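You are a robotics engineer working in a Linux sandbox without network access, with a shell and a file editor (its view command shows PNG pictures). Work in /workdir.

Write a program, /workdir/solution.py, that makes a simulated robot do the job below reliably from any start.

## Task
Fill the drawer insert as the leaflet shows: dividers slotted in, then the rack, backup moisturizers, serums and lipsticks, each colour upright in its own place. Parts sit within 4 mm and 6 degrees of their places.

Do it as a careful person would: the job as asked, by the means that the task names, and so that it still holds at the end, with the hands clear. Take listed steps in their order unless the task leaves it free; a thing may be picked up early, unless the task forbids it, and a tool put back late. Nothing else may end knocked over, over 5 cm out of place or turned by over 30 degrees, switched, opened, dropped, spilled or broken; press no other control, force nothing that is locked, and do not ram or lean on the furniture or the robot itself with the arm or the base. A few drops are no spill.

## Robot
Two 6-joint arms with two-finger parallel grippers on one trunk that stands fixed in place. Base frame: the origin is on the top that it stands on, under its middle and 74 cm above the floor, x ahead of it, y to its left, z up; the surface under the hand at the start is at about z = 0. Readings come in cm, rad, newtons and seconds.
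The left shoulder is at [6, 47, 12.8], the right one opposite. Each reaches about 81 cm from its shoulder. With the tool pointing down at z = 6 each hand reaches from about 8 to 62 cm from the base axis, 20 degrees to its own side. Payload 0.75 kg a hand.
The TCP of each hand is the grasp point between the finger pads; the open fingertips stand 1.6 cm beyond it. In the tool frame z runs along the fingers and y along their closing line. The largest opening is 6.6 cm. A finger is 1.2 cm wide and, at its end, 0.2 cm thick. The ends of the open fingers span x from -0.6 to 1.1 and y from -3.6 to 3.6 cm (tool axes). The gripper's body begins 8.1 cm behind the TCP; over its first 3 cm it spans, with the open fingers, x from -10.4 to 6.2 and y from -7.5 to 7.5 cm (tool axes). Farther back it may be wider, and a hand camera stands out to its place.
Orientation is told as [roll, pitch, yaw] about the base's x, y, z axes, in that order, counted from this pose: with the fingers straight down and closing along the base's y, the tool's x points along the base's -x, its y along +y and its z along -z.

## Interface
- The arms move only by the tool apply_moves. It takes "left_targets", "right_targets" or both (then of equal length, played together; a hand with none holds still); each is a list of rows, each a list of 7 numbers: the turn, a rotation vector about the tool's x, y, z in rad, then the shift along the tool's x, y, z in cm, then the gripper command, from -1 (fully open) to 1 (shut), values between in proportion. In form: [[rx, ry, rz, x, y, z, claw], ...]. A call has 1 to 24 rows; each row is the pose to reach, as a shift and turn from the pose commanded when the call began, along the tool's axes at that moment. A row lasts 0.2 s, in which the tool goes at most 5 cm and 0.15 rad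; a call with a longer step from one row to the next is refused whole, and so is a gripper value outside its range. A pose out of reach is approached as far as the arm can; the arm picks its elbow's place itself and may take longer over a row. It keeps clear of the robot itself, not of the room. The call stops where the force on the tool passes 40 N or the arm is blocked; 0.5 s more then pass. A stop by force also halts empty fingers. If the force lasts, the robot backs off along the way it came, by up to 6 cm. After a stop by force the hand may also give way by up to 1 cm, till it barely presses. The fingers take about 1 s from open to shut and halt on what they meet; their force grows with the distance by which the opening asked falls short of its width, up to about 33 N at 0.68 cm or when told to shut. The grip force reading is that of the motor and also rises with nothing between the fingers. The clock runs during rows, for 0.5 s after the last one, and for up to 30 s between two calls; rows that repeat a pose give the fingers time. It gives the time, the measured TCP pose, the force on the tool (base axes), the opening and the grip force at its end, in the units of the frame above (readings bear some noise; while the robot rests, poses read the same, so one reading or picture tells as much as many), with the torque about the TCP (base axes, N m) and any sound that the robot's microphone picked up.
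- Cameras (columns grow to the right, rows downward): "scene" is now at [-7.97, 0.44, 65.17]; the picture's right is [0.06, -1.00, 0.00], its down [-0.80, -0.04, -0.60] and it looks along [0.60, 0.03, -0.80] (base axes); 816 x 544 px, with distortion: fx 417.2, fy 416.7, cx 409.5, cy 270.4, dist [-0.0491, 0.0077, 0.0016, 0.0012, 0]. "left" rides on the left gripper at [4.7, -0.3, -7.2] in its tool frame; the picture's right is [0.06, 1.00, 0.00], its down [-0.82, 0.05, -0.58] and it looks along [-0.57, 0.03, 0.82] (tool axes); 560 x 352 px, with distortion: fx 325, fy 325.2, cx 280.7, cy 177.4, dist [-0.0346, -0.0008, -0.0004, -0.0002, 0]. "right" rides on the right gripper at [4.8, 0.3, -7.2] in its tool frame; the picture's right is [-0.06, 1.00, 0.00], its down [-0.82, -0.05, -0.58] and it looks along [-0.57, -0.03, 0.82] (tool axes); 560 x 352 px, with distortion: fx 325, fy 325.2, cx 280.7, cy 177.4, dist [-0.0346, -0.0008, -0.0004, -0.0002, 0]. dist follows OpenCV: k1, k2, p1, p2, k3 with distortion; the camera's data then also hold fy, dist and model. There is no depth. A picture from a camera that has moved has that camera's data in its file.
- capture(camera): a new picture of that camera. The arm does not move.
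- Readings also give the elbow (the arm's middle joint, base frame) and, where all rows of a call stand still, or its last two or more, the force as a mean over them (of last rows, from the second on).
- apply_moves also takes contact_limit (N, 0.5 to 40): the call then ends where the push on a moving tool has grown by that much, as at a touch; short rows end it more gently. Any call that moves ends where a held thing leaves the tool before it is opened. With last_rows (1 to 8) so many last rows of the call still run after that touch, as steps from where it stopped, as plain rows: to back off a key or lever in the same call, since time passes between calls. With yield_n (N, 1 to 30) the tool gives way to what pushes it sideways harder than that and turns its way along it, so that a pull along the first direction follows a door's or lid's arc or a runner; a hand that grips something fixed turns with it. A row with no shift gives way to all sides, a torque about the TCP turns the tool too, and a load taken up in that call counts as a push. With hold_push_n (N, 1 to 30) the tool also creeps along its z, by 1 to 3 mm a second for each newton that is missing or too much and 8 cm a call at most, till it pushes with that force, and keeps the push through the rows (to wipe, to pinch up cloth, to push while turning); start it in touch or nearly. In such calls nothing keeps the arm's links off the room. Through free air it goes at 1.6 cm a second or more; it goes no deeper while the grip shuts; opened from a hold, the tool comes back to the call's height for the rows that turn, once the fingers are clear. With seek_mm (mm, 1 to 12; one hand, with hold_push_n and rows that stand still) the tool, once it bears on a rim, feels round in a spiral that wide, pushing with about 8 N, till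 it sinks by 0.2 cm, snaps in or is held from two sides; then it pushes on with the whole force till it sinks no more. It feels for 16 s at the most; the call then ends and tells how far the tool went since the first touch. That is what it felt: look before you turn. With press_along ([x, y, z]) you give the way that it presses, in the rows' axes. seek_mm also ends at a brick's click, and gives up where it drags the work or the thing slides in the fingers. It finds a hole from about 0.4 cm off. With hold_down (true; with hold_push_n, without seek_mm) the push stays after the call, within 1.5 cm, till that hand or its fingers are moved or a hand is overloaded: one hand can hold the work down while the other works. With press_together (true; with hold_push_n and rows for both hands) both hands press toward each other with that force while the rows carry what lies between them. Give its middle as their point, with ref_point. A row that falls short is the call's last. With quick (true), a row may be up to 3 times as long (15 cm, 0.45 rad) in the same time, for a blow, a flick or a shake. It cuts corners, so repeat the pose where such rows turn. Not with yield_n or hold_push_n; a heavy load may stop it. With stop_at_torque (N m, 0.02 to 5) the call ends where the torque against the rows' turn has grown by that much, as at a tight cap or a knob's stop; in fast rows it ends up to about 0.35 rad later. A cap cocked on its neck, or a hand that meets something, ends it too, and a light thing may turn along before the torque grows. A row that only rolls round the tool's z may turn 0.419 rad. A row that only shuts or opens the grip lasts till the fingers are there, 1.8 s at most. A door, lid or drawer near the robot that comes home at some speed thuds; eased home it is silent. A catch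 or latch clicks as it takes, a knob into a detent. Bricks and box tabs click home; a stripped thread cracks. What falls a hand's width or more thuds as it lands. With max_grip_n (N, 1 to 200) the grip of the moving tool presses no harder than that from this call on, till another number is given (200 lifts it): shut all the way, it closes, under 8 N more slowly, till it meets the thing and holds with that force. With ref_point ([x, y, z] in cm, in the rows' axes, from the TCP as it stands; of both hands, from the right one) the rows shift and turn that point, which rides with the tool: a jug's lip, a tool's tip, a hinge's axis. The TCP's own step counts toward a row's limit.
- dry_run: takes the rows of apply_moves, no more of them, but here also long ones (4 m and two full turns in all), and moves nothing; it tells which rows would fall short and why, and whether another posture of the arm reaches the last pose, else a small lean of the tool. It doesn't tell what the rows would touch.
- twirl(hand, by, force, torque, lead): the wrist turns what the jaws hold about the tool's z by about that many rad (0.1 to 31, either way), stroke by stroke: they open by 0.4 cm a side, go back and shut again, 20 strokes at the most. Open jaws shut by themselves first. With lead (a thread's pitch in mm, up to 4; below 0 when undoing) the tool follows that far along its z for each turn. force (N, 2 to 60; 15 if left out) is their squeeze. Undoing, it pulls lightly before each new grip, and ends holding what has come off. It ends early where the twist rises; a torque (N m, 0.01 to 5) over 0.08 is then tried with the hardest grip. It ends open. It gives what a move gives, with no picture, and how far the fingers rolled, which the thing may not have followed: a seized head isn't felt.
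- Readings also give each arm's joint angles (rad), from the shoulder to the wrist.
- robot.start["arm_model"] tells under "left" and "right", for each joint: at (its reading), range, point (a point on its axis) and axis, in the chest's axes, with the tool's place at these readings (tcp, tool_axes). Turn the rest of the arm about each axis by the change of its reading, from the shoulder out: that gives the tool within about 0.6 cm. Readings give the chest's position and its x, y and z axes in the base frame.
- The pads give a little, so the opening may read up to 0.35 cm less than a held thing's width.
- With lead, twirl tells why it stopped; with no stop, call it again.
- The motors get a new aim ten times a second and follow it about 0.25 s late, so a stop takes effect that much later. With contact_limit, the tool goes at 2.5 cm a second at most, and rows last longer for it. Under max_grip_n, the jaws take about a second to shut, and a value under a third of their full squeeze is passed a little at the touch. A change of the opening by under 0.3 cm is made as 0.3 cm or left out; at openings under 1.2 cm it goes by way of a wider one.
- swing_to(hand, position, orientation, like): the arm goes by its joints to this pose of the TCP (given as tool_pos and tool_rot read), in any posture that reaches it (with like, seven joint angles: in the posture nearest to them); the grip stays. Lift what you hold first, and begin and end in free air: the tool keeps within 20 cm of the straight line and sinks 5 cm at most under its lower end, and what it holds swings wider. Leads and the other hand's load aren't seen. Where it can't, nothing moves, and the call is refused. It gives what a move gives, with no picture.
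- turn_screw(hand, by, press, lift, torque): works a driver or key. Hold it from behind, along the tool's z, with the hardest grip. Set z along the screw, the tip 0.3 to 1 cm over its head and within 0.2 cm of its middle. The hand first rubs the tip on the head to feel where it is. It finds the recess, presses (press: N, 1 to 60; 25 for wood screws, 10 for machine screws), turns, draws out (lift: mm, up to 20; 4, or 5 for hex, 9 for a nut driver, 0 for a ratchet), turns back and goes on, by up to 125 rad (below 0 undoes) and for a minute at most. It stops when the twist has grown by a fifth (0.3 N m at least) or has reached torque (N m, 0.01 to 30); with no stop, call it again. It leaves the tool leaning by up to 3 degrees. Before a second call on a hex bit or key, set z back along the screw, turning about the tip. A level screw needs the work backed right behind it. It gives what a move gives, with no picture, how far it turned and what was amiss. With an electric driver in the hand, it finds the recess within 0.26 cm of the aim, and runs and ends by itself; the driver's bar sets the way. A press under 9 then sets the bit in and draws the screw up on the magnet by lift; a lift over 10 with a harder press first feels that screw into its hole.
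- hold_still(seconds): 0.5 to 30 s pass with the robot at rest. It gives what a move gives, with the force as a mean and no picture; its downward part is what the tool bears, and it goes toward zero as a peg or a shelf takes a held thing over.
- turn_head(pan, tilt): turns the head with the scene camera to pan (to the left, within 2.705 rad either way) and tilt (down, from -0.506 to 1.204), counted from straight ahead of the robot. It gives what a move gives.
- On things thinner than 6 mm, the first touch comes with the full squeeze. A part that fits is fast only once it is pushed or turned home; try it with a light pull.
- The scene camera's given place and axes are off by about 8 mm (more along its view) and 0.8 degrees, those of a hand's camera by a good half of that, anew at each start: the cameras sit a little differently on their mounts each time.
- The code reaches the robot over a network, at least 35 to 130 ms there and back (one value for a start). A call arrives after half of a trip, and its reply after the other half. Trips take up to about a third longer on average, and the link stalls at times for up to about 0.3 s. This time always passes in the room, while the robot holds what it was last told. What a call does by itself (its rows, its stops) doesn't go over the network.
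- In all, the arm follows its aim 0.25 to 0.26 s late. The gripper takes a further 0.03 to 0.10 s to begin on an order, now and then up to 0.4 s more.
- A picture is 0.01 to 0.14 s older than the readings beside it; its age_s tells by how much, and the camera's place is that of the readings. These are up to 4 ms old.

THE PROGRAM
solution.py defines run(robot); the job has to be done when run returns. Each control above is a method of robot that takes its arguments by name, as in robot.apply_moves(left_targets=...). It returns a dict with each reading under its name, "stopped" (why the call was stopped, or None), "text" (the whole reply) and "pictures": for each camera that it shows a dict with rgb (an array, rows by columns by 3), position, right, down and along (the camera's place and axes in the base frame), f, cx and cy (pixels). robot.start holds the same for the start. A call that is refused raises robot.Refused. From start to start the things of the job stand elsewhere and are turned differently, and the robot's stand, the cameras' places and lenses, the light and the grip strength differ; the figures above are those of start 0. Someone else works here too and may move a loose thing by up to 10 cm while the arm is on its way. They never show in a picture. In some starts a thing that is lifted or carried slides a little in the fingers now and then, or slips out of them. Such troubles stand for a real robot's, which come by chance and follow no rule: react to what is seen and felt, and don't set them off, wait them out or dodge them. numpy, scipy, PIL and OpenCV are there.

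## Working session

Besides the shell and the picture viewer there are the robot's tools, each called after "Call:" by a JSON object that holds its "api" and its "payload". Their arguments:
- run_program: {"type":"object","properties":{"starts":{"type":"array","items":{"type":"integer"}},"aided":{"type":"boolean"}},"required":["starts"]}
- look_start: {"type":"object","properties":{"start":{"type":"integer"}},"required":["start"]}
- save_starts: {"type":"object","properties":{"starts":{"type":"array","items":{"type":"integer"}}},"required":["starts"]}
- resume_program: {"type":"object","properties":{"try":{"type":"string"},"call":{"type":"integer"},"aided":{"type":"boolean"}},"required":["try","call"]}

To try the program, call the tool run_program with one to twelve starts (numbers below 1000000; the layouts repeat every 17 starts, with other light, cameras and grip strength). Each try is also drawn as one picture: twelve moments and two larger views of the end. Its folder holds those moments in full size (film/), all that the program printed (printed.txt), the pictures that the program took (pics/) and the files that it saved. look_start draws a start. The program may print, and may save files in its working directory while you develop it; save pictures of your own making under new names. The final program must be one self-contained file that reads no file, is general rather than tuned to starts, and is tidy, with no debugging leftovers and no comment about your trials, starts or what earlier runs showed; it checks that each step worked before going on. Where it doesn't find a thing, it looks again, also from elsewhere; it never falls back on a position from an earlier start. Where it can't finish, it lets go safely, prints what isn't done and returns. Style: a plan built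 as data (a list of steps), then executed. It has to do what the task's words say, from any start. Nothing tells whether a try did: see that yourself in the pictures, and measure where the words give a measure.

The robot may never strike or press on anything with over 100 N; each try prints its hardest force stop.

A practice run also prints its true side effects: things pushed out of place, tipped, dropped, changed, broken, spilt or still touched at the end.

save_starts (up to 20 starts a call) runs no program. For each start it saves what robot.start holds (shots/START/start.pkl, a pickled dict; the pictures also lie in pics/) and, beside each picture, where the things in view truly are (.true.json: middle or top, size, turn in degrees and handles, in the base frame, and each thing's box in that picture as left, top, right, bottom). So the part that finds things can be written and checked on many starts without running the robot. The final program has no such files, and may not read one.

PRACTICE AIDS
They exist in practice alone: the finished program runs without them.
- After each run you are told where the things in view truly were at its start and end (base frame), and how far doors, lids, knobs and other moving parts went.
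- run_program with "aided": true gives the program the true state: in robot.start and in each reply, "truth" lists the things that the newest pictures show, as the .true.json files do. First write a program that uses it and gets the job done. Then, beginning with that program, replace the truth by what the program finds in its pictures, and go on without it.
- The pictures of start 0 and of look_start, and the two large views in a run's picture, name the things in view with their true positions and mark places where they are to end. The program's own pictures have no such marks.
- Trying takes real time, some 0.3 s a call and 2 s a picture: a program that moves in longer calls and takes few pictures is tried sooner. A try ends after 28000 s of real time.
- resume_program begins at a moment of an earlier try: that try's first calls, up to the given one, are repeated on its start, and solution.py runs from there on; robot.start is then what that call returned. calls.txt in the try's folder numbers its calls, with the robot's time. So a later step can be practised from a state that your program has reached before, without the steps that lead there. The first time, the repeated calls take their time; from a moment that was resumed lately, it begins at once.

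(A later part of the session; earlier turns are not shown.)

```bash
cd /workdir && ls && ls src dev && wc -l src/*.py
```

```text
bak
dev
old
pics
runs
shots
solution.py
src
start0
v
dev:
P.pkl
all22.sh
base0.py
build.py
bundle.py
cache
calib_insert.py
calib_insert2.py
camposes.pkl
camposes.py
debug.py
fingers.py
gaps.py
left.py
lib.py
mont.py
n.sh
peek.py
plot.py
pp.py
r.py
relays.py
replay.py
rerun.py
s.py
shapes.py
t1.py
t10.py
t11.py
t12.py
t13.py
t14.py
t15.py
t16.py
t17.py
t18.py
t19.py
t2.py
t20.py
t21.py
t22.py
t23.py
t24.py
t25.py
t26.py
t27.py
t28.py
t3.py
t30.py
t31.py
t32.py
t33.py
t34.py
t35.py
t36.py
t37.py
t38.py
t39.py
t4.py
t40.py
t41.py
t42.py
t43.py
t44.py
t45.py
t5.py
t6.py
t7.py
t8.py
t9.py
tab.py
truecams.pkl
x_all.py
x_collect.py
x_long.py
x_noise.py
x_one.py
x_probe.py
x_probe2.py
x_survey.py

src:
a_geometry.py
b_models.py
b_parts.py
b_r_things.py
c_beliefs.py
d_vision.py
e_finding.py
f_hand.py
g_arm.py
h_world.py
i_motion.py
j_survey.py
k_a_places.py
k_grasps.py
l_a_watching.py
l_b_skills.py
m_plan.py
   117 src/a_geometry.py
   231 src/b_models.py
    81 src/b_parts.py
    39 src/b_r_things.py
    98 src/c_beliefs.py
   244 src/d_vision.py
   229 src/e_finding.py
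   113 src/f_hand.py
   177 src/g_arm.py
   267 src/h_world.py
   140 src/i_motion.py
   156 src/j_survey.py
    41 src/k_a_places.py
   207 src/k_grasps.py
    57 src/l_a_watching.py
   305 src/l_b_skills.py
   187 src/m_plan.py
  2689 total
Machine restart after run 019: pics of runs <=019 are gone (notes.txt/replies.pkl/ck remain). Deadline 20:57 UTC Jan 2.
Run 019 (12 starts): fails 83,56 (short divider won't go in + no place to set down), 55 (long divider pulled out/insert dragged), 67 (serum by wall), 58 slow (serum by foot).
```

```bash
cd /workdir && wc -c src/*.py && cat src/a_geometry.py src/b_parts.py src/b_r_things.py src/c_beliefs.py
```

```text
  2725 src/a_geometry.py
 11654 src/b_models.py
  4187 src/b_parts.py
  1922 src/b_r_things.py
  3825 src/c_beliefs.py
 12877 src/d_vision.py
 13575 src/e_finding.py
  5003 src/f_hand.py
  8568 src/g_arm.py
 13730 src/h_world.py
  6341 src/i_motion.py
  6888 src/j_survey.py
  1708 src/k_a_places.py
 11551 src/k_grasps.py
  3400 src/l_a_watching.py
 15165 src/l_b_skills.py
  8173 src/m_plan.py
131292 total
from collections import namedtuple
from functools import cache
from itertools import chain, islice, product

import cv2
import numpy as np
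from scipy.spatial import cKDTree
from scipy.spatial.transform import Rotation

# ----------------------------------------------------------------------------
# Poses (4 x 4 matrices, cm and rad)
# ----------------------------------------------------------------------------

UP = np.array([0.0, 0.0, 1.0])
TOOL_DOWN = np.diag([-1.0, 1.0, -1.0])


def rot_x(a):
    c, s = np.cos(a), np.sin(a)
    return np.array([[1.0, 0, 0], [0, c, -s], [0, s, c]])


def rot_y(a):
    c, s = np.cos(a), np.sin(a)
    return np.array([[c, 0, s], [0, 1.0, 0], [-s, 0, c]])


def rot_z(a):
    c, s = np.cos(a), np.sin(a)
    return np.array([[c, -s, 0], [s, c, 0], [0, 0, 1.0]])


def rot_exp(w):
    return cv2.Rodrigues(np.array(w, float))[0]


def rot_log(R):
    return Rotation.from_matrix(R).as_rotvec()


def pose(p=(0, 0, 0), R=None):
    T = np.eye(4)
    T[:3, 3] = p
    if R is not None:
        T[:3, :3] = R
    return T


def inverse(T):
    return pose(-T[:3, :3].T @ T[:3, 3], T[:3, :3].T)


def squared(T):
    """The pose with its axes made square to each other."""
    u, _, vt = np.linalg.svd(T[:3, :3])
    return pose(T[:3, 3], u @ vt)


def apply(T, points):
    return np.asarray(points, float) @ T[:3, :3].T + T[:3, 3]


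def shifted(T, d):
    return pose(T[:3, 3] + d, T[:3, :3])


def nudged(T, d):
    """T shifted by d[:3] and turned about its origin by d[3:], both in the outer axes."""
    return pose(T[:3, 3] + d[:3], rot_exp(d[3:]) @ T[:3, :3])


def offset(T, base):
    """The nudge that takes base to T."""
    return np.r_[T[:3, 3] - base[:3, 3], rot_log(T[:3, :3] @ base[:3, :3].T)]


def lever(r):
    """Carries a nudge over to a point that lies r from the first one."""
    M = np.eye(6)
    M[:3, 3:] = [[0, r[2], -r[1]], [-r[2], 0, r[0]], [r[1], -r[0], 0]]
    return M


def unit(v):
    v = np.asarray(v, float)
    return v / np.maximum(np.linalg.norm(v, axis=-1, keepdims=True), 1e-12)


def norm(v):
    return float(np.linalg.norm(v))


def wrap(a):
    return (a + np.pi) % (2 * np.pi) - np.pi


def heading(v):
    return float(np.arctan2(v[1], v[0]))


def angle_between(a, b):
    return float(np.arccos(np.clip(unit(a) @ unit(b), -1, 1)))


def turn_onto(a, b):
    """The shortest rotation that takes direction a to direction b."""
    axis = np.cross(a, b)
    if norm(axis) < 1e-9:
        axis = np.cross(a, [0.6, 0.8, 0.1])
    return rot_exp(unit(axis) * angle_between(a, b))


def spread(shift, turn):
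    """A covariance of a nudge from its standard deviations."""
    return np.diag(np.r_[np.ones(3) * shift, np.ones(3) * turn] ** 2)


# Every part has its origin under its middle. The insert's x points to its back wall.
PAINT = 0.004
RIM, FLOOR, SEAT = 3.7, 0.8, 0.88
OUTER, INNER = (10.3, 14.9), (9.42, 14.0)
GROOVE_DEPTH, GROOVE_HALF = 0.41, 0.237
LONG_GROOVES, SHORT_GROOVES = (2.755, -3.24), (7.1, 0.0, -7.1)
DIVIDER_HALF, DIVIDER_HEIGHT, NOTCH_HALF = 0.21, 2.8, 0.26
LONG_HALF, SHORT_HALF, SHORT_NOTCHES = 14.33, 7.05, (-5.9, 0.1)
RACK_HALF, RACK_HEIGHT, HOLE_PITCH, HOLE_FLOOR = (13.8, 2.32), 4.1, 5.2, 1.33
MAT_HALF, MAT_HEIGHT = (16.3, 43.7), 0.9
HOLDER_HEIGHT, SLOT_HALF = 0.93, 0.3

Holder = namedtuple('Holder', 'holds length slots bars half')
HOLDERS = {'long holder': Holder('long divider', LONG_HALF, (1.72, -1.72), 10.6, 3.45),
           'short holder': Holder('short divider', SHORT_HALF, (3.5, 0.0, -3.5), 4.47, 5.25)}


def insert_shape():
    (X, Y), (x, y), tall, deep = OUTER, INNER, (0.07, RIM), (FLOOR, RIM + PAINT)
    solids = [block('wood', (-x, x), (-y, y), (0.07, FLOOR)), block('label', (-X - 0.03, -X), (-4.82, 4.82), (0.87, 2.96))]
    for s in (1, -1):
        solids += [block('wood', (s * x, s * X), (-Y, Y), tall), block('wood', (-X, X), (s * y, s * Y), tall)]
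        solids += [block('groove', (g - GROOVE_HALF, g + GROOVE_HALF), (s * (y - PAINT), s * (y + GROOVE_DEPTH)), deep)
                   for g in LONG_GROOVES]
    solids += [block('groove', (x - PAINT, x + GROOVE_DEPTH), (g - GROOVE_HALF, g + GROOVE_HALF), deep) for g in SHORT_GROOVES]
    return Shape(*solids)


def divider_shape(half, notches, notches_up):
    halves = [(0.0, DIVIDER_HEIGHT / 2), (DIVIDER_HEIGHT / 2, DIVIDER_HEIGHT)]
    whole, notched = halves if notches_up else halves[::-1]
    ends = [-half] + [x + s * NOTCH_HALF for x in sorted(notches) for s in (-1, 1)] + [half]
    across = (-DIVIDER_HALF, DIVIDER_HALF)
    return Shape(block('divider', (-half, half), across, whole),
                 *[block('divider', span, across, notched) for span in zip(ends[::2], ends[1::2])])


def rack_shape():
    (x, y), z = RACK_HALF, RACK_HEIGHT
    return Shape(block('rack', (-x, x), (-y, y), (0.0, z)),
                 *[cone('hole', (z - 0.05, z + 0.05), 1.13, x=k * HOLE_PITCH) for k in range(-2, 3)])


def jar_shape(paint):
    return Shape(cone(paint, (0.15, 3.0), 2.66), cone(paint, (3.0, 4.7), 2.7), cone(paint, (4.7, 4.8), 2.7, 2.6))


def serum_shape(paint):
    return Shape(cone(paint, (0.07, 5.1), 1.79), cone(paint, (5.1, 5.8), 1.79, 1.02), cone('steel', (5.8, 7.05), 1.02),
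                 cone('rubber', (7.05, 8.45), 0.57), cone('rubber', (8.45, 9.0), 0.57, 0.35))


def lipstick_shape(paint):
    return Shape(cone(paint, (0.0, 2.72), 0.89), cone('gold', (2.72, 3.27), 0.92), cone(paint, (3.27, 7.43), 0.92))


def holder_shape(holder, filled=False):
    ends = [-holder.half] + [y + s * SLOT_HALF for y in sorted(holder.slots) for s in (-1, 1)] + [holder.half]
    bars = [block('holder', (x - 0.8, x + 0.8), span, (0.0, HOLDER_HEIGHT))
            for x in (holder.bars, -holder.bars) for span in zip(ends[::2], ends[1::2])]
    dividers = [block('divider', (-holder.length, holder.length), (y - DIVIDER_HALF, y + DIVIDER_HALF), (0.0, DIVIDER_HEIGHT))
                for y in holder.slots]
    return Shape(*bars, *dividers * filled)


def mat_shape():
    x, y = MAT_HALF
    return Shape(block('mat', (-x, x), (-y, y), (MAT_HEIGHT - 0.1, MAT_HEIGHT)))


# The work place, from the middle of the mat: the table, the leaflet and the bin behind it, and a wall to the left.
TABLE = Shape(block('table', (-41.0, 37.0), (-60.5, 57.5), (-3.0, 0.0)))
FURNITURE = [Shape(block('unknown', (17.1, 39.0), (6.5, 53.5), (0.0, 28.0), (30.0, 39.0))),
             Shape(block('unknown', (20.6, 42.0), (-63.5, -25.5), (0.0, 13.0), (17.6, 44.0), (-65.5, -21.5)))]
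WALL = 58.0
WORK_AREA = np.array([[1.0, -70.0], [64.0, 66.0]])

# The camera's stand and the feet of the arms.
FEET = [Shape(cone('stand', (0.0, 1.5), 5.6), block('stand', (-3.0, 3.5), (-3.2, 3.2), (1.5, 45.0), (-14.0, -8.0)))]
FEET += [Shape(cone('robot', (0.0, 1.2), 11.2, x=6.0, y=y), cone('robot', (1.2, 16.0), 6.3, x=6.0, y=y),
               block('robot', (-13.0, 0.0), (y - 5.5, y + 5.5), (0.0, 9.0))) for y in (47.0, -47.0)]
# A stance is a way to rest on a level surface: the turn from upright, and the origin's height.
Stance = namedtuple('Stance', 'R lift')
UPRIGHT = Stance(np.eye(3), 0.0)


def lying(radius):
    return Stance(rot_y(np.pi / 2), radius)


def flat(half):
    return [Stance(rot_x(s * np.pi / 2), half) for s in (1, -1)]


# build makes the shape from a name; turns counts the yaws that look alike (0 for round things).
Kind = namedtuple('Kind', 'build stances turns')
KINDS = {
    'mat': Kind(lambda name: mat_shape(), [UPRIGHT], 2),
    'insert': Kind(lambda name: insert_shape(), [UPRIGHT], 1),
    'rack': Kind(lambda name: rack_shape(), [UPRIGHT, *flat(RACK_HALF[1])], 2),
    'long divider': Kind(lambda name: divider_shape(LONG_HALF, SHORT_GROOVES, True), [UPRIGHT, *flat(DIVIDER_HALF)], 2),
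    'short divider': Kind(lambda name: divider_shape(SHORT_HALF, SHORT_NOTCHES, False), [UPRIGHT, *flat(DIVIDER_HALF)], 1),
    'long holder': Kind(lambda name: holder_shape(HOLDERS[name]), [UPRIGHT], 2),
    'short holder': Kind(lambda name: holder_shape(HOLDERS[name]), [UPRIGHT], 2),
    'jar': Kind(jar_shape, [UPRIGHT, lying(2.7)], 0),
    'serum': Kind(serum_shape, [UPRIGHT, lying(1.79)], 0),
    'lipstick': Kind(lipstick_shape, [UPRIGHT, lying(0.92)], 0),
}

# The leaflet's colours, from left to right.
JARS = ('white', 'blue', 'pink', 'green')
SERUMS = ('brown', 'black', 'yellow', 'teal')
LIPSTICKS = ('red', 'pink', 'orange', 'purple', 'black')

# The names and kinds of all things, large ones first.
INVENTORY = ([(kind, kind) for kind in ('mat', 'insert', 'rack')]
             + [(f'{c} jar', 'jar') for c in JARS]
             + [(kind, kind) for kind in HOLDERS] + [(f'long divider {k}', 'long divider') for k in (1, 2)]
             + [(f'short divider {k}', 'short divider') for k in (1, 2, 3)]
             + [(f'{c} serum', 'serum') for c in SERUMS] + [(f'{c} lipstick', 'lipstick') for c in LIPSTICKS])
# ----------------------------------------------------------------------------
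# Uncertain frames: arms, cameras and things share one covariance
# ----------------------------------------------------------------------------


class Beliefs:
    def __init__(self):
        self.frames, self.cov = [], np.zeros((0, 0))

    def enrol(self, frame):
        self.frames.append(frame)
        self.cov = np.pad(self.cov, (0, 6))
        return slice(len(self.cov) - 6, len(self.cov))

    def correct(self, change):
        for frame in self.frames:
            if change[frame.slot].any():
                frame.correct(change[frame.slot])

    def observe(self, J, miss, noise):
        """Takes in that J times the change of the states is miss, give or take noise (a covariance)."""
        gain = self.cov @ J.T @ np.linalg.inv(J @ self.cov @ J.T + noise)
        self.cov = self.cov - gain @ J @ self.cov
        self.cov = (self.cov + self.cov.T) / 2
        self.correct(gain @ miss)

    def save(self):
        return self.cov.copy(), [(frame.parent, frame.local) for frame in self.frames]

    def restore(self, saved):
        self.cov = saved[0].copy()
        for frame, (parent, local) in zip(self.frames, saved[1]):
            frame.parent, frame.local = parent, local

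    def doubt(self, frame, base=None):
        """The covariance of a frame's pose, in the base axes, as seen from another frame."""
        J = frame.jacobian()
        if base is not None:
            J = J - lever(frame.T[:3, 3] - base.T[:3, 3]) @ base.jacobian()
        return J @ self.cov @ J.T


class Frame:
    """A pose relative to a parent frame. Its state is a nudge in the parent's axes."""

    def __init__(self, beliefs, parent=None, local=None, doubt=None, shape=None):
        self.beliefs, self.parent, self.shape = beliefs, parent, shape
        self.local = pose() if local is None else local
        self.slot = beliefs.enrol(self)
        if doubt is not None:
            self.loosen(doubt)

    @property
    def T(self):
        return self.local if self.parent is None else self.parent.T @ self.local

    def correct(self, change):
        self.local = nudged(self.local, change)

    def _inherited(self, parent):
        if parent is None:
            return np.zeros((6, len(self.beliefs.cov))), np.eye(6)
        T = parent.T
        return lever(self.T[:3, 3] - T[:3, 3]) @ parent.jacobian(), np.kron(np.eye(2), T[:3, :3])

    def jacobian(self):
        """How the frame is nudged in the base axes by the states of all frames."""
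        J, axes = self._inherited(self.parent)
        J[:, self.slot] += axes
        return J

    def loosen(self, doubt):
        self.beliefs.cov[self.slot, self.slot] += doubt

    def fade(self, kept, doubt):
        """Keeps only a share of what is known, and draws the rest anew from doubt."""
        cov = self.beliefs.cov
        cov[self.slot] *= kept
        cov[:, self.slot] *= kept
        self.loosen((1 - kept ** 2) * doubt)

    def reset(self, local, doubt, parent=None):
        self.parent, self.local = parent, local
        self.fade(0.0, doubt)

    def unpin(self, guess, doubt):
        """Takes back a guess of the place on the table. It came from the cameras, so it says nothing about them."""
        self.beliefs.observe(self.jacobian()[:2], (guess - self.T)[:2, 3], -1.03 * doubt[:2, :2])

    def attach(self, parent):
        """From now on the frame rides with this parent, or rests if there is none."""
        inherited, axes = self._inherited(parent)
        change = np.eye(len(self.beliefs.cov))
        change[self.slot] = axes.T @ (self.jacobian() - inherited)
        self.beliefs.cov = change @ self.beliefs.cov @ change.T
        self.local, self.parent = squared(self.T if parent is None else inverse(parent.T) @ self.T), parent
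```

```bash
cd /workdir && cat src/f_hand.py src/g_arm.py
```

```text
# ----------------------------------------------------------------------------
# The robot's build
# ----------------------------------------------------------------------------

SHOULDERS = {'left': np.array([6.0, 47.0, 12.8]), 'right': np.array([6.0, -47.0, 12.8])}
UPPER_ARM, FOREARM, WRIST = np.array([5.955, 0.0, 30.0]), 30.0, 19.975
JOINT_LOW = np.array([-3.0, -1.7, 0.45, -2.95, 0.25, -3.0])
JOINT_HIGH = np.array([3.0, 1.17, 3.0, 2.95, 2.12, 3.0])
FULL_GAP = 6.6


def links(side, q):
    """The frames of the upper arm, the forearm and the tool."""
    upper = pose(SHOULDERS[side], rot_z(q[0]) @ rot_y(q[1]))
    fore = upper @ pose(UPPER_ARM, rot_y(q[2]) @ rot_z(q[3]))
    R = rot_y(q[4]) @ rot_z(q[5])
    return upper, fore, fore @ pose(FOREARM * UP + WRIST * R[:, 2], R)


def forward(side, q):
    return links(side, q)[2]


def joint_nudges(side, q):
    """How each joint nudges the tool."""
    upper, fore, tool = links(side, q)
    wrist = apply(fore, FOREARM * UP)
    axes = np.array([UP, upper[:3, 1], upper[:3, 1], fore[:3, 2], fore[:3, 1], tool[:3, 2]])
    pivots = np.array([upper[:3, 3], upper[:3, 3], fore[:3, 3], wrist, wrist, wrist])
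    return np.r_[np.cross(axes, tool[:3, 3] - pivots).T, axes.T]


def backward(side, T):
    """The joint angles for a tool pose; the arm is stretched out where it is too far."""
    w = T[:3, 3] - WRIST * T[:3, 2] - SHOULDERS[side]
    upper, crook = norm(UPPER_ARM), np.arctan2(UPPER_ARM[0], UPPER_ARM[2])
    bend = np.arccos(np.clip((w @ w - upper ** 2 - FOREARM ** 2) / (2 * upper * FOREARM), -1, 1))
    lean = np.arctan2(np.hypot(w[0], w[1]), w[2]) - np.arctan2(FOREARM * np.sin(bend), upper + FOREARM * np.cos(bend))
    M = (rot_z(heading(w)) @ rot_y(lean + bend)).T @ T[:3, :3]
    return np.array([heading(w), lean - crook, bend + crook, heading(M[:, 2]),
                     np.arccos(np.clip(M[2, 2], -1, 1)), np.arctan2(M[2, 1], -M[2, 0])])


def leeway(q):
    """The least distance of a joint from its limit."""
    return float(np.min(np.minimum(q - JOINT_LOW, JOINT_HIGH - q)))


def read_pose(reply, side):
    roll, pitch, yaw = reply[side + '_tool_rot']
    return pose(reply[side + '_tool_pos'], rot_z(yaw) @ rot_y(pitch) @ rot_x(roll) @ TOOL_DOWN)


class Joints(Frame):
    """The end of an arm. Its state is what the joints' readings are off by; its parent is the arm's foot."""

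    def __init__(self, foot, side, doubt):
        super().__init__(foot.beliefs, foot, np.zeros(6), doubt)
        self.side, self.q, self._cached = side, np.zeros(6), ((None,) * 3, None)

    def at(self, q):
        return self.parent.T @ shifted(forward(self.side, q + self.local), -SHOULDERS[self.side])

    def solve(self, T):
        return backward(self.side, shifted(inverse(self.parent.T) @ T, SHOULDERS[self.side])) - self.local

    @property
    def T(self):
        state = self.q, self.local, self.parent.local
        if any(now is not then for now, then in zip(state, self._cached[0])):
            self._cached = state, self.at(self.q)
        return self._cached[1]

    def correct(self, change):
        self.local = self.local + change

    def jacobian(self):
        J = self._inherited(self.parent)[0]
        J[:, self.slot] = joint_nudges(self.side, self.q + self.local)
        return J


# A finger in its own frame, whose origin is the inner middle of its tip; and the rest of the hand.
TIP = pose((0.54, 0.0, 1.55), rot_y(0.037))
FINGERS = {s: Shape(block('robot', (-0.51, 0.51), (0.0, s * 0.06), (0.0, -6.4), (-2.6, 1.965), (s * 0.652, s * 3.19)))
           for s in (1, -1)}
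KNUCKLES = {s: Shape(block('robot', (-2.7, 2.2), (s * 0.6, s * 3.0), (-6.0, -7.0), (-3.2, 2.7), (s * 0.7, s * 3.0)),
                     block('robot', (-3.2, 2.7), (s * 0.7, s * 3.0), (-7.0, -8.4)),
                     block('robot', (-2.5, 2.0), (s * 0.7, s * 3.0), (-8.4, -10.0))) for s in (1, -1)}
PALM = Shape(block('robot', (-3.0, 3.0), (-7.5, 7.5), (-8.1, -11.2)),
             block('robot', (-3.2, 3.2), (-3.2, 3.2), (-11.2, -23.0)),
             block('robot', (4.0, 6.2), (-1.0, 1.0), (-7.4, -9.4)),
             block('robot', (-11.8, -6.2), (-2.6, 2.6), (-9.0, -14.5)))
LIMBS = (Shape(cone('robot', (-3.0, 32.0), 3.6)), Shape(cone('robot', (-3.0, 33.0), 3.4)))
ELBOW = Shape(cone('robot', (-4.0, 12.0), 6.0))


def finger_pose(sign, gap):
    return shifted(TIP, (0, sign * gap / 2, 0))


def arm_parts(side, q, tool, gap):
    """The placed shapes of an arm."""
    upper, fore, _ = links(side, q)
    parts = [Placed(PALM, tool), Placed(LIMBS[0], upper), Placed(LIMBS[1], fore), Placed(ELBOW, fore)]
    return parts + [Placed(shapes[s], tool @ finger_pose(s, gap)) for shapes in (FINGERS, KNUCKLES) for s in (1, -1)]


def hand_skin(gap):
    """Points all over the hand, in the tool's frame."""
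    parts = [apply(finger_pose(s, gap), shapes[s].skin(spacing))
             for shapes, spacing in ((FINGERS, 0.45), (KNUCKLES, 1.0)) for s in (1, -1)]
    return np.concatenate(parts + [PALM.skin(1.2)])
# ----------------------------------------------------------------------------
# Moving an arm
# ----------------------------------------------------------------------------

FOOT_DOUBT = spread((0.55, 0.3, 0.15), (0.003, 0.005, 0.007))
JOINT_DOUBT = spread((0.009, 0.007, 0.006), (0.04, 0.03, 0.045))
FLEX_DOUBT = spread(0.1, 0.004)
FLEX_REACH = 1.0
MOUNT_DOUBT = spread((0.35, 0.35, 0.45), 0.006)

# Friction: how far a joint's aim has to lead it, upward and downward.
LEAD_UP = np.array([0.003, 0.006, 0.008, 0.002, 0.004, 0.003])
LEAD_DOWN = np.array([-0.003, -0.02, -0.006, -0.002, -0.005, -0.003])
LEAD_REST = (LEAD_UP + LEAD_DOWN) / 2
STILL = 0.002
# Coming from here, each joint has taken up its friction in the way that it does on the way down.
RUN_UP = np.array([0.01, -0.035, -0.02, 0.01, 0.055, 0.012])
ROWS_PER_CALL, ROW_SHIFT, ROW_TURN = 24, 4.0, 0.12
WRIGGLES = 4.5


class Trouble(Exception):
    """Something didn't go as planned; the step may be tried again."""


class OutOfReach(Trouble):
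    """The arm can't take up a pose."""


class Arm:
    def __init__(self, robot, beliefs, side):
        self.robot, self.side, self.sign = robot, side, np.sign(SHOULDERS[side][1])
        self.joints = Joints(Frame(beliefs, None, pose(SHOULDERS[side]), FOOT_DOUBT), side, JOINT_DOUBT)
        self.tool = Frame(beliefs, self.joints, doubt=FLEX_DOUBT)
        mount = inverse(read_pose(robot.start, side)) @ told_pose(robot.start['pictures'][side])
        self.camera = Frame(beliefs, self.tool, mount, MOUNT_DOUBT)
        self.fingers = {s: Frame(beliefs, self.tool, shape=shape) for s, shape in FINGERS.items()}
        self.read(robot.start)
        self.aim, self.sag, self.claw, self.load, self.grip = self.q, np.zeros(6), -1.0, None, None

    @property
    def q(self):
        return self.joints.q

    def read(self, reply):
        for frame in self.camera.beliefs.frames:
            if frame.parent is self.camera:
                frame.attach(None)
        q = backward(self.side, read_pose(reply, self.side))
        kept = np.exp(-norm(q - self.q) / FLEX_REACH)
        self.tool.local = nudged(pose(), kept * offset(self.tool.local, pose()))
        self.tool.fade(kept, FLEX_DOUBT)
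        self.joints.q = q
        self.gap, self.force = reply[self.side + '_finger_gap'], np.array(reply[self.side + '_ft_force'])
        for s, finger in self.fingers.items():
            finger.local = finger_pose(s, self.gap)

    def tool_at(self, q):
        """Where the tool truly is at these joint readings."""
        return self.joints.at(q) @ self.tool.local

    def solve(self, T):
        """The joint readings at which the tool truly is at T."""
        return self.joints.solve(T @ inverse(self.tool.local))

    def parts(self, q=None, gap=None):
        q = self.q if q is None else q
        return arm_parts(self.side, q + self.joints.local, self.tool_at(q), self.gap if gap is None else gap)

    def skin(self, q, gap=None, whole=False):
        """Points on the hand and the forearm, or on the whole arm."""
        upper, fore, _ = links(self.side, q + self.joints.local)
        parts = [apply(self.tool_at(q), hand_skin(self.gap if gap is None else gap)), apply(fore, LIMBS[1].skin(2.0))]
        return np.concatenate(parts + [apply(upper, LIMBS[0].skin(2.0))] * whole)

    def _row(self, start, aim):
        T = inverse(forward(self.side, start)) @ forward(self.side, aim)
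        return np.r_[rot_log(T[:3, :3]), T[:3, 3], self.claw].tolist()

    def _send(self, aims):
        """Plays joint aims as rows, in as few calls as the limits allow."""
        aims = list(aims)
        while aims:
            start, rows = self.aim, []
            while aims and len(rows) < ROWS_PER_CALL and (not rows or norm(rows[-1][:3]) < 2.2):
                step = offset(forward(self.side, aims[0]), forward(self.side, self.aim))
                share = 1 / np.ceil(max(norm(step[:3]) / ROW_SHIFT, norm(step[3:]) / ROW_TURN, 1))
                self.aim = aims.pop(0) if share == 1 else self.aim + share * (aims[0] - self.aim)
                rows.append(self._row(start, self.aim))
            try:
                reply = self.robot.apply_moves(**{self.side + '_targets': rows})
            except self.robot.Refused as refusal:
                self.aim = start
                raise Trouble(f'a move of the {self.side} arm was refused: {refusal}')
            self.read(reply)
            note('move', self.side, len(rows), self.aim, self.q, self.gap, self.force, reply['stopped'], reply['text'])  #DBG
            if reply['stopped']:
                self.aim = self.q
                raise Trouble(f'the {self.side} arm was stopped: {reply["stopped"]}')
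            if 'out of reach' in reply['text']:
                self.aim = self.q + LEAD_REST
                raise OutOfReach(f'the {self.side} arm fell short')

    def can_follow(self, path):
        """Asks the robot whether the arm gets along a path without meeting the robot's own body."""
        rows, last = [], np.zeros(3)
        for k in np.linspace(0, len(path) - 1, min(len(path), ROWS_PER_CALL)).round().astype(int):
            row = self._row(self.aim, path[k])
            last = min((row[:3] - turns * 2 * np.pi * unit(row[:3]) for turns in (0, 1)), key=lambda w: norm(w - last))
            rows.append(last.tolist() + row[3:])
        try:
            reply = self.robot.dry_run(**{self.side + '_targets': rows})
        except self.robot.Refused:
            return True
        note('DRY', self.side, reply['text'][:300].replace('\n', ' '))  #DBG
        return 'would meet the robot' not in reply['text']

    def follow(self, path):
        """Follows a path of joint readings, with the aims leading by the joints' friction and sag."""
        aims, anchor, lead = [], self.q.copy(), LEAD_REST.copy()
        for q in path:
            change = q - anchor
            pull = np.clip(change / STILL, -1, 1)
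            moving = np.abs(pull) == 1
            lead = np.where(moving | (np.abs(lead - LEAD_REST) < (LEAD_UP - LEAD_REST) * 0.999),
                            LEAD_REST + pull * (LEAD_UP - LEAD_REST), lead)
            anchor = np.where(moving, q, anchor)
            aims.append(q + lead + self.sag)
        self._send(aims)

    def approach(self, T, learn):
        """Comes down to a pose in free air, always in the same way; a share of the miss is put down to sag."""
        q = self.solve(T)
        self.follow(self.sweep(q + RUN_UP) + [q + share * RUN_UP for share in (1.0, 0.7, 0.45, 0.25, 0.1, 0.0)])
        self.sag = np.clip(self.sag + learn * (q - self.q), -0.03, 0.03)

    def line(self, T, pace):
        """A straight, eased path of the tool, at about pace cm a row."""
        start = self.tool.T
        step = offset(T, start)
        count = int(np.ceil(max(norm(step[:3]), 25 * norm(step[3:])) / pace + 0.5))
        return [self.solve(nudged(start, step * t)) for t in eased(count)]

    def wriggle(self, T, radius):
        """A slow path of the tool that winds around the straight one."""
        start, t = self.tool.T, np.arange(1, ROWS_PER_CALL + 1) / ROWS_PER_CALL
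        turn, width = 2 * np.pi * WRIGGLES * t, radius * np.clip(np.minimum(8 * t, 7 - 8 * t), 0, 1)
        asides = np.c_[np.cos(turn), np.sin(turn), 0 * t] * width[:, None]
        return [self.solve(shifted(nudged(start, offset(T, start) * min(1.1 * share, 1)), aside)) for share, aside in zip(t, asides)]

    def sweep(self, q, start=None):
        """An eased path by the joints."""
        start = self.q if start is None else start
        poses = [forward(self.side, start + t * (q - start)) for t in np.linspace(0, 1, 7)]
        steps = np.array([offset(b, a) for a, b in zip(poses, poses[1:])])
        length = np.sum(np.maximum(np.linalg.norm(steps[:, :3], axis=1) / ROW_SHIFT, np.linalg.norm(steps[:, 3:], axis=1) / ROW_TURN))
        return [start + t * (q - start) for t in eased(int(1.15 * length + 2.5))]

    def lift(self, rise):
        self.follow(self.line(withdrawn(self.tool.T, rise), 1.0))

    def set_gap(self, gap):
        self.claw = float(np.clip(1 - 2 * gap / FULL_GAP, -1, 1))
        self._send([self.aim] * 2)


def withdrawn(tool, distance):
    """A tool pose moved up along the faces of its fingers."""
    return shifted(tool, distance * unit(UP - tool[2, 1] * tool[:3, 1]))


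def eased(count):
    """Shares of a way, in steps that grow at first and shrink at last."""
    speed = np.minimum(np.minimum(np.arange(count) + 1, count - np.arange(count)), 3)
    return np.cumsum(speed) / speed.sum()
```

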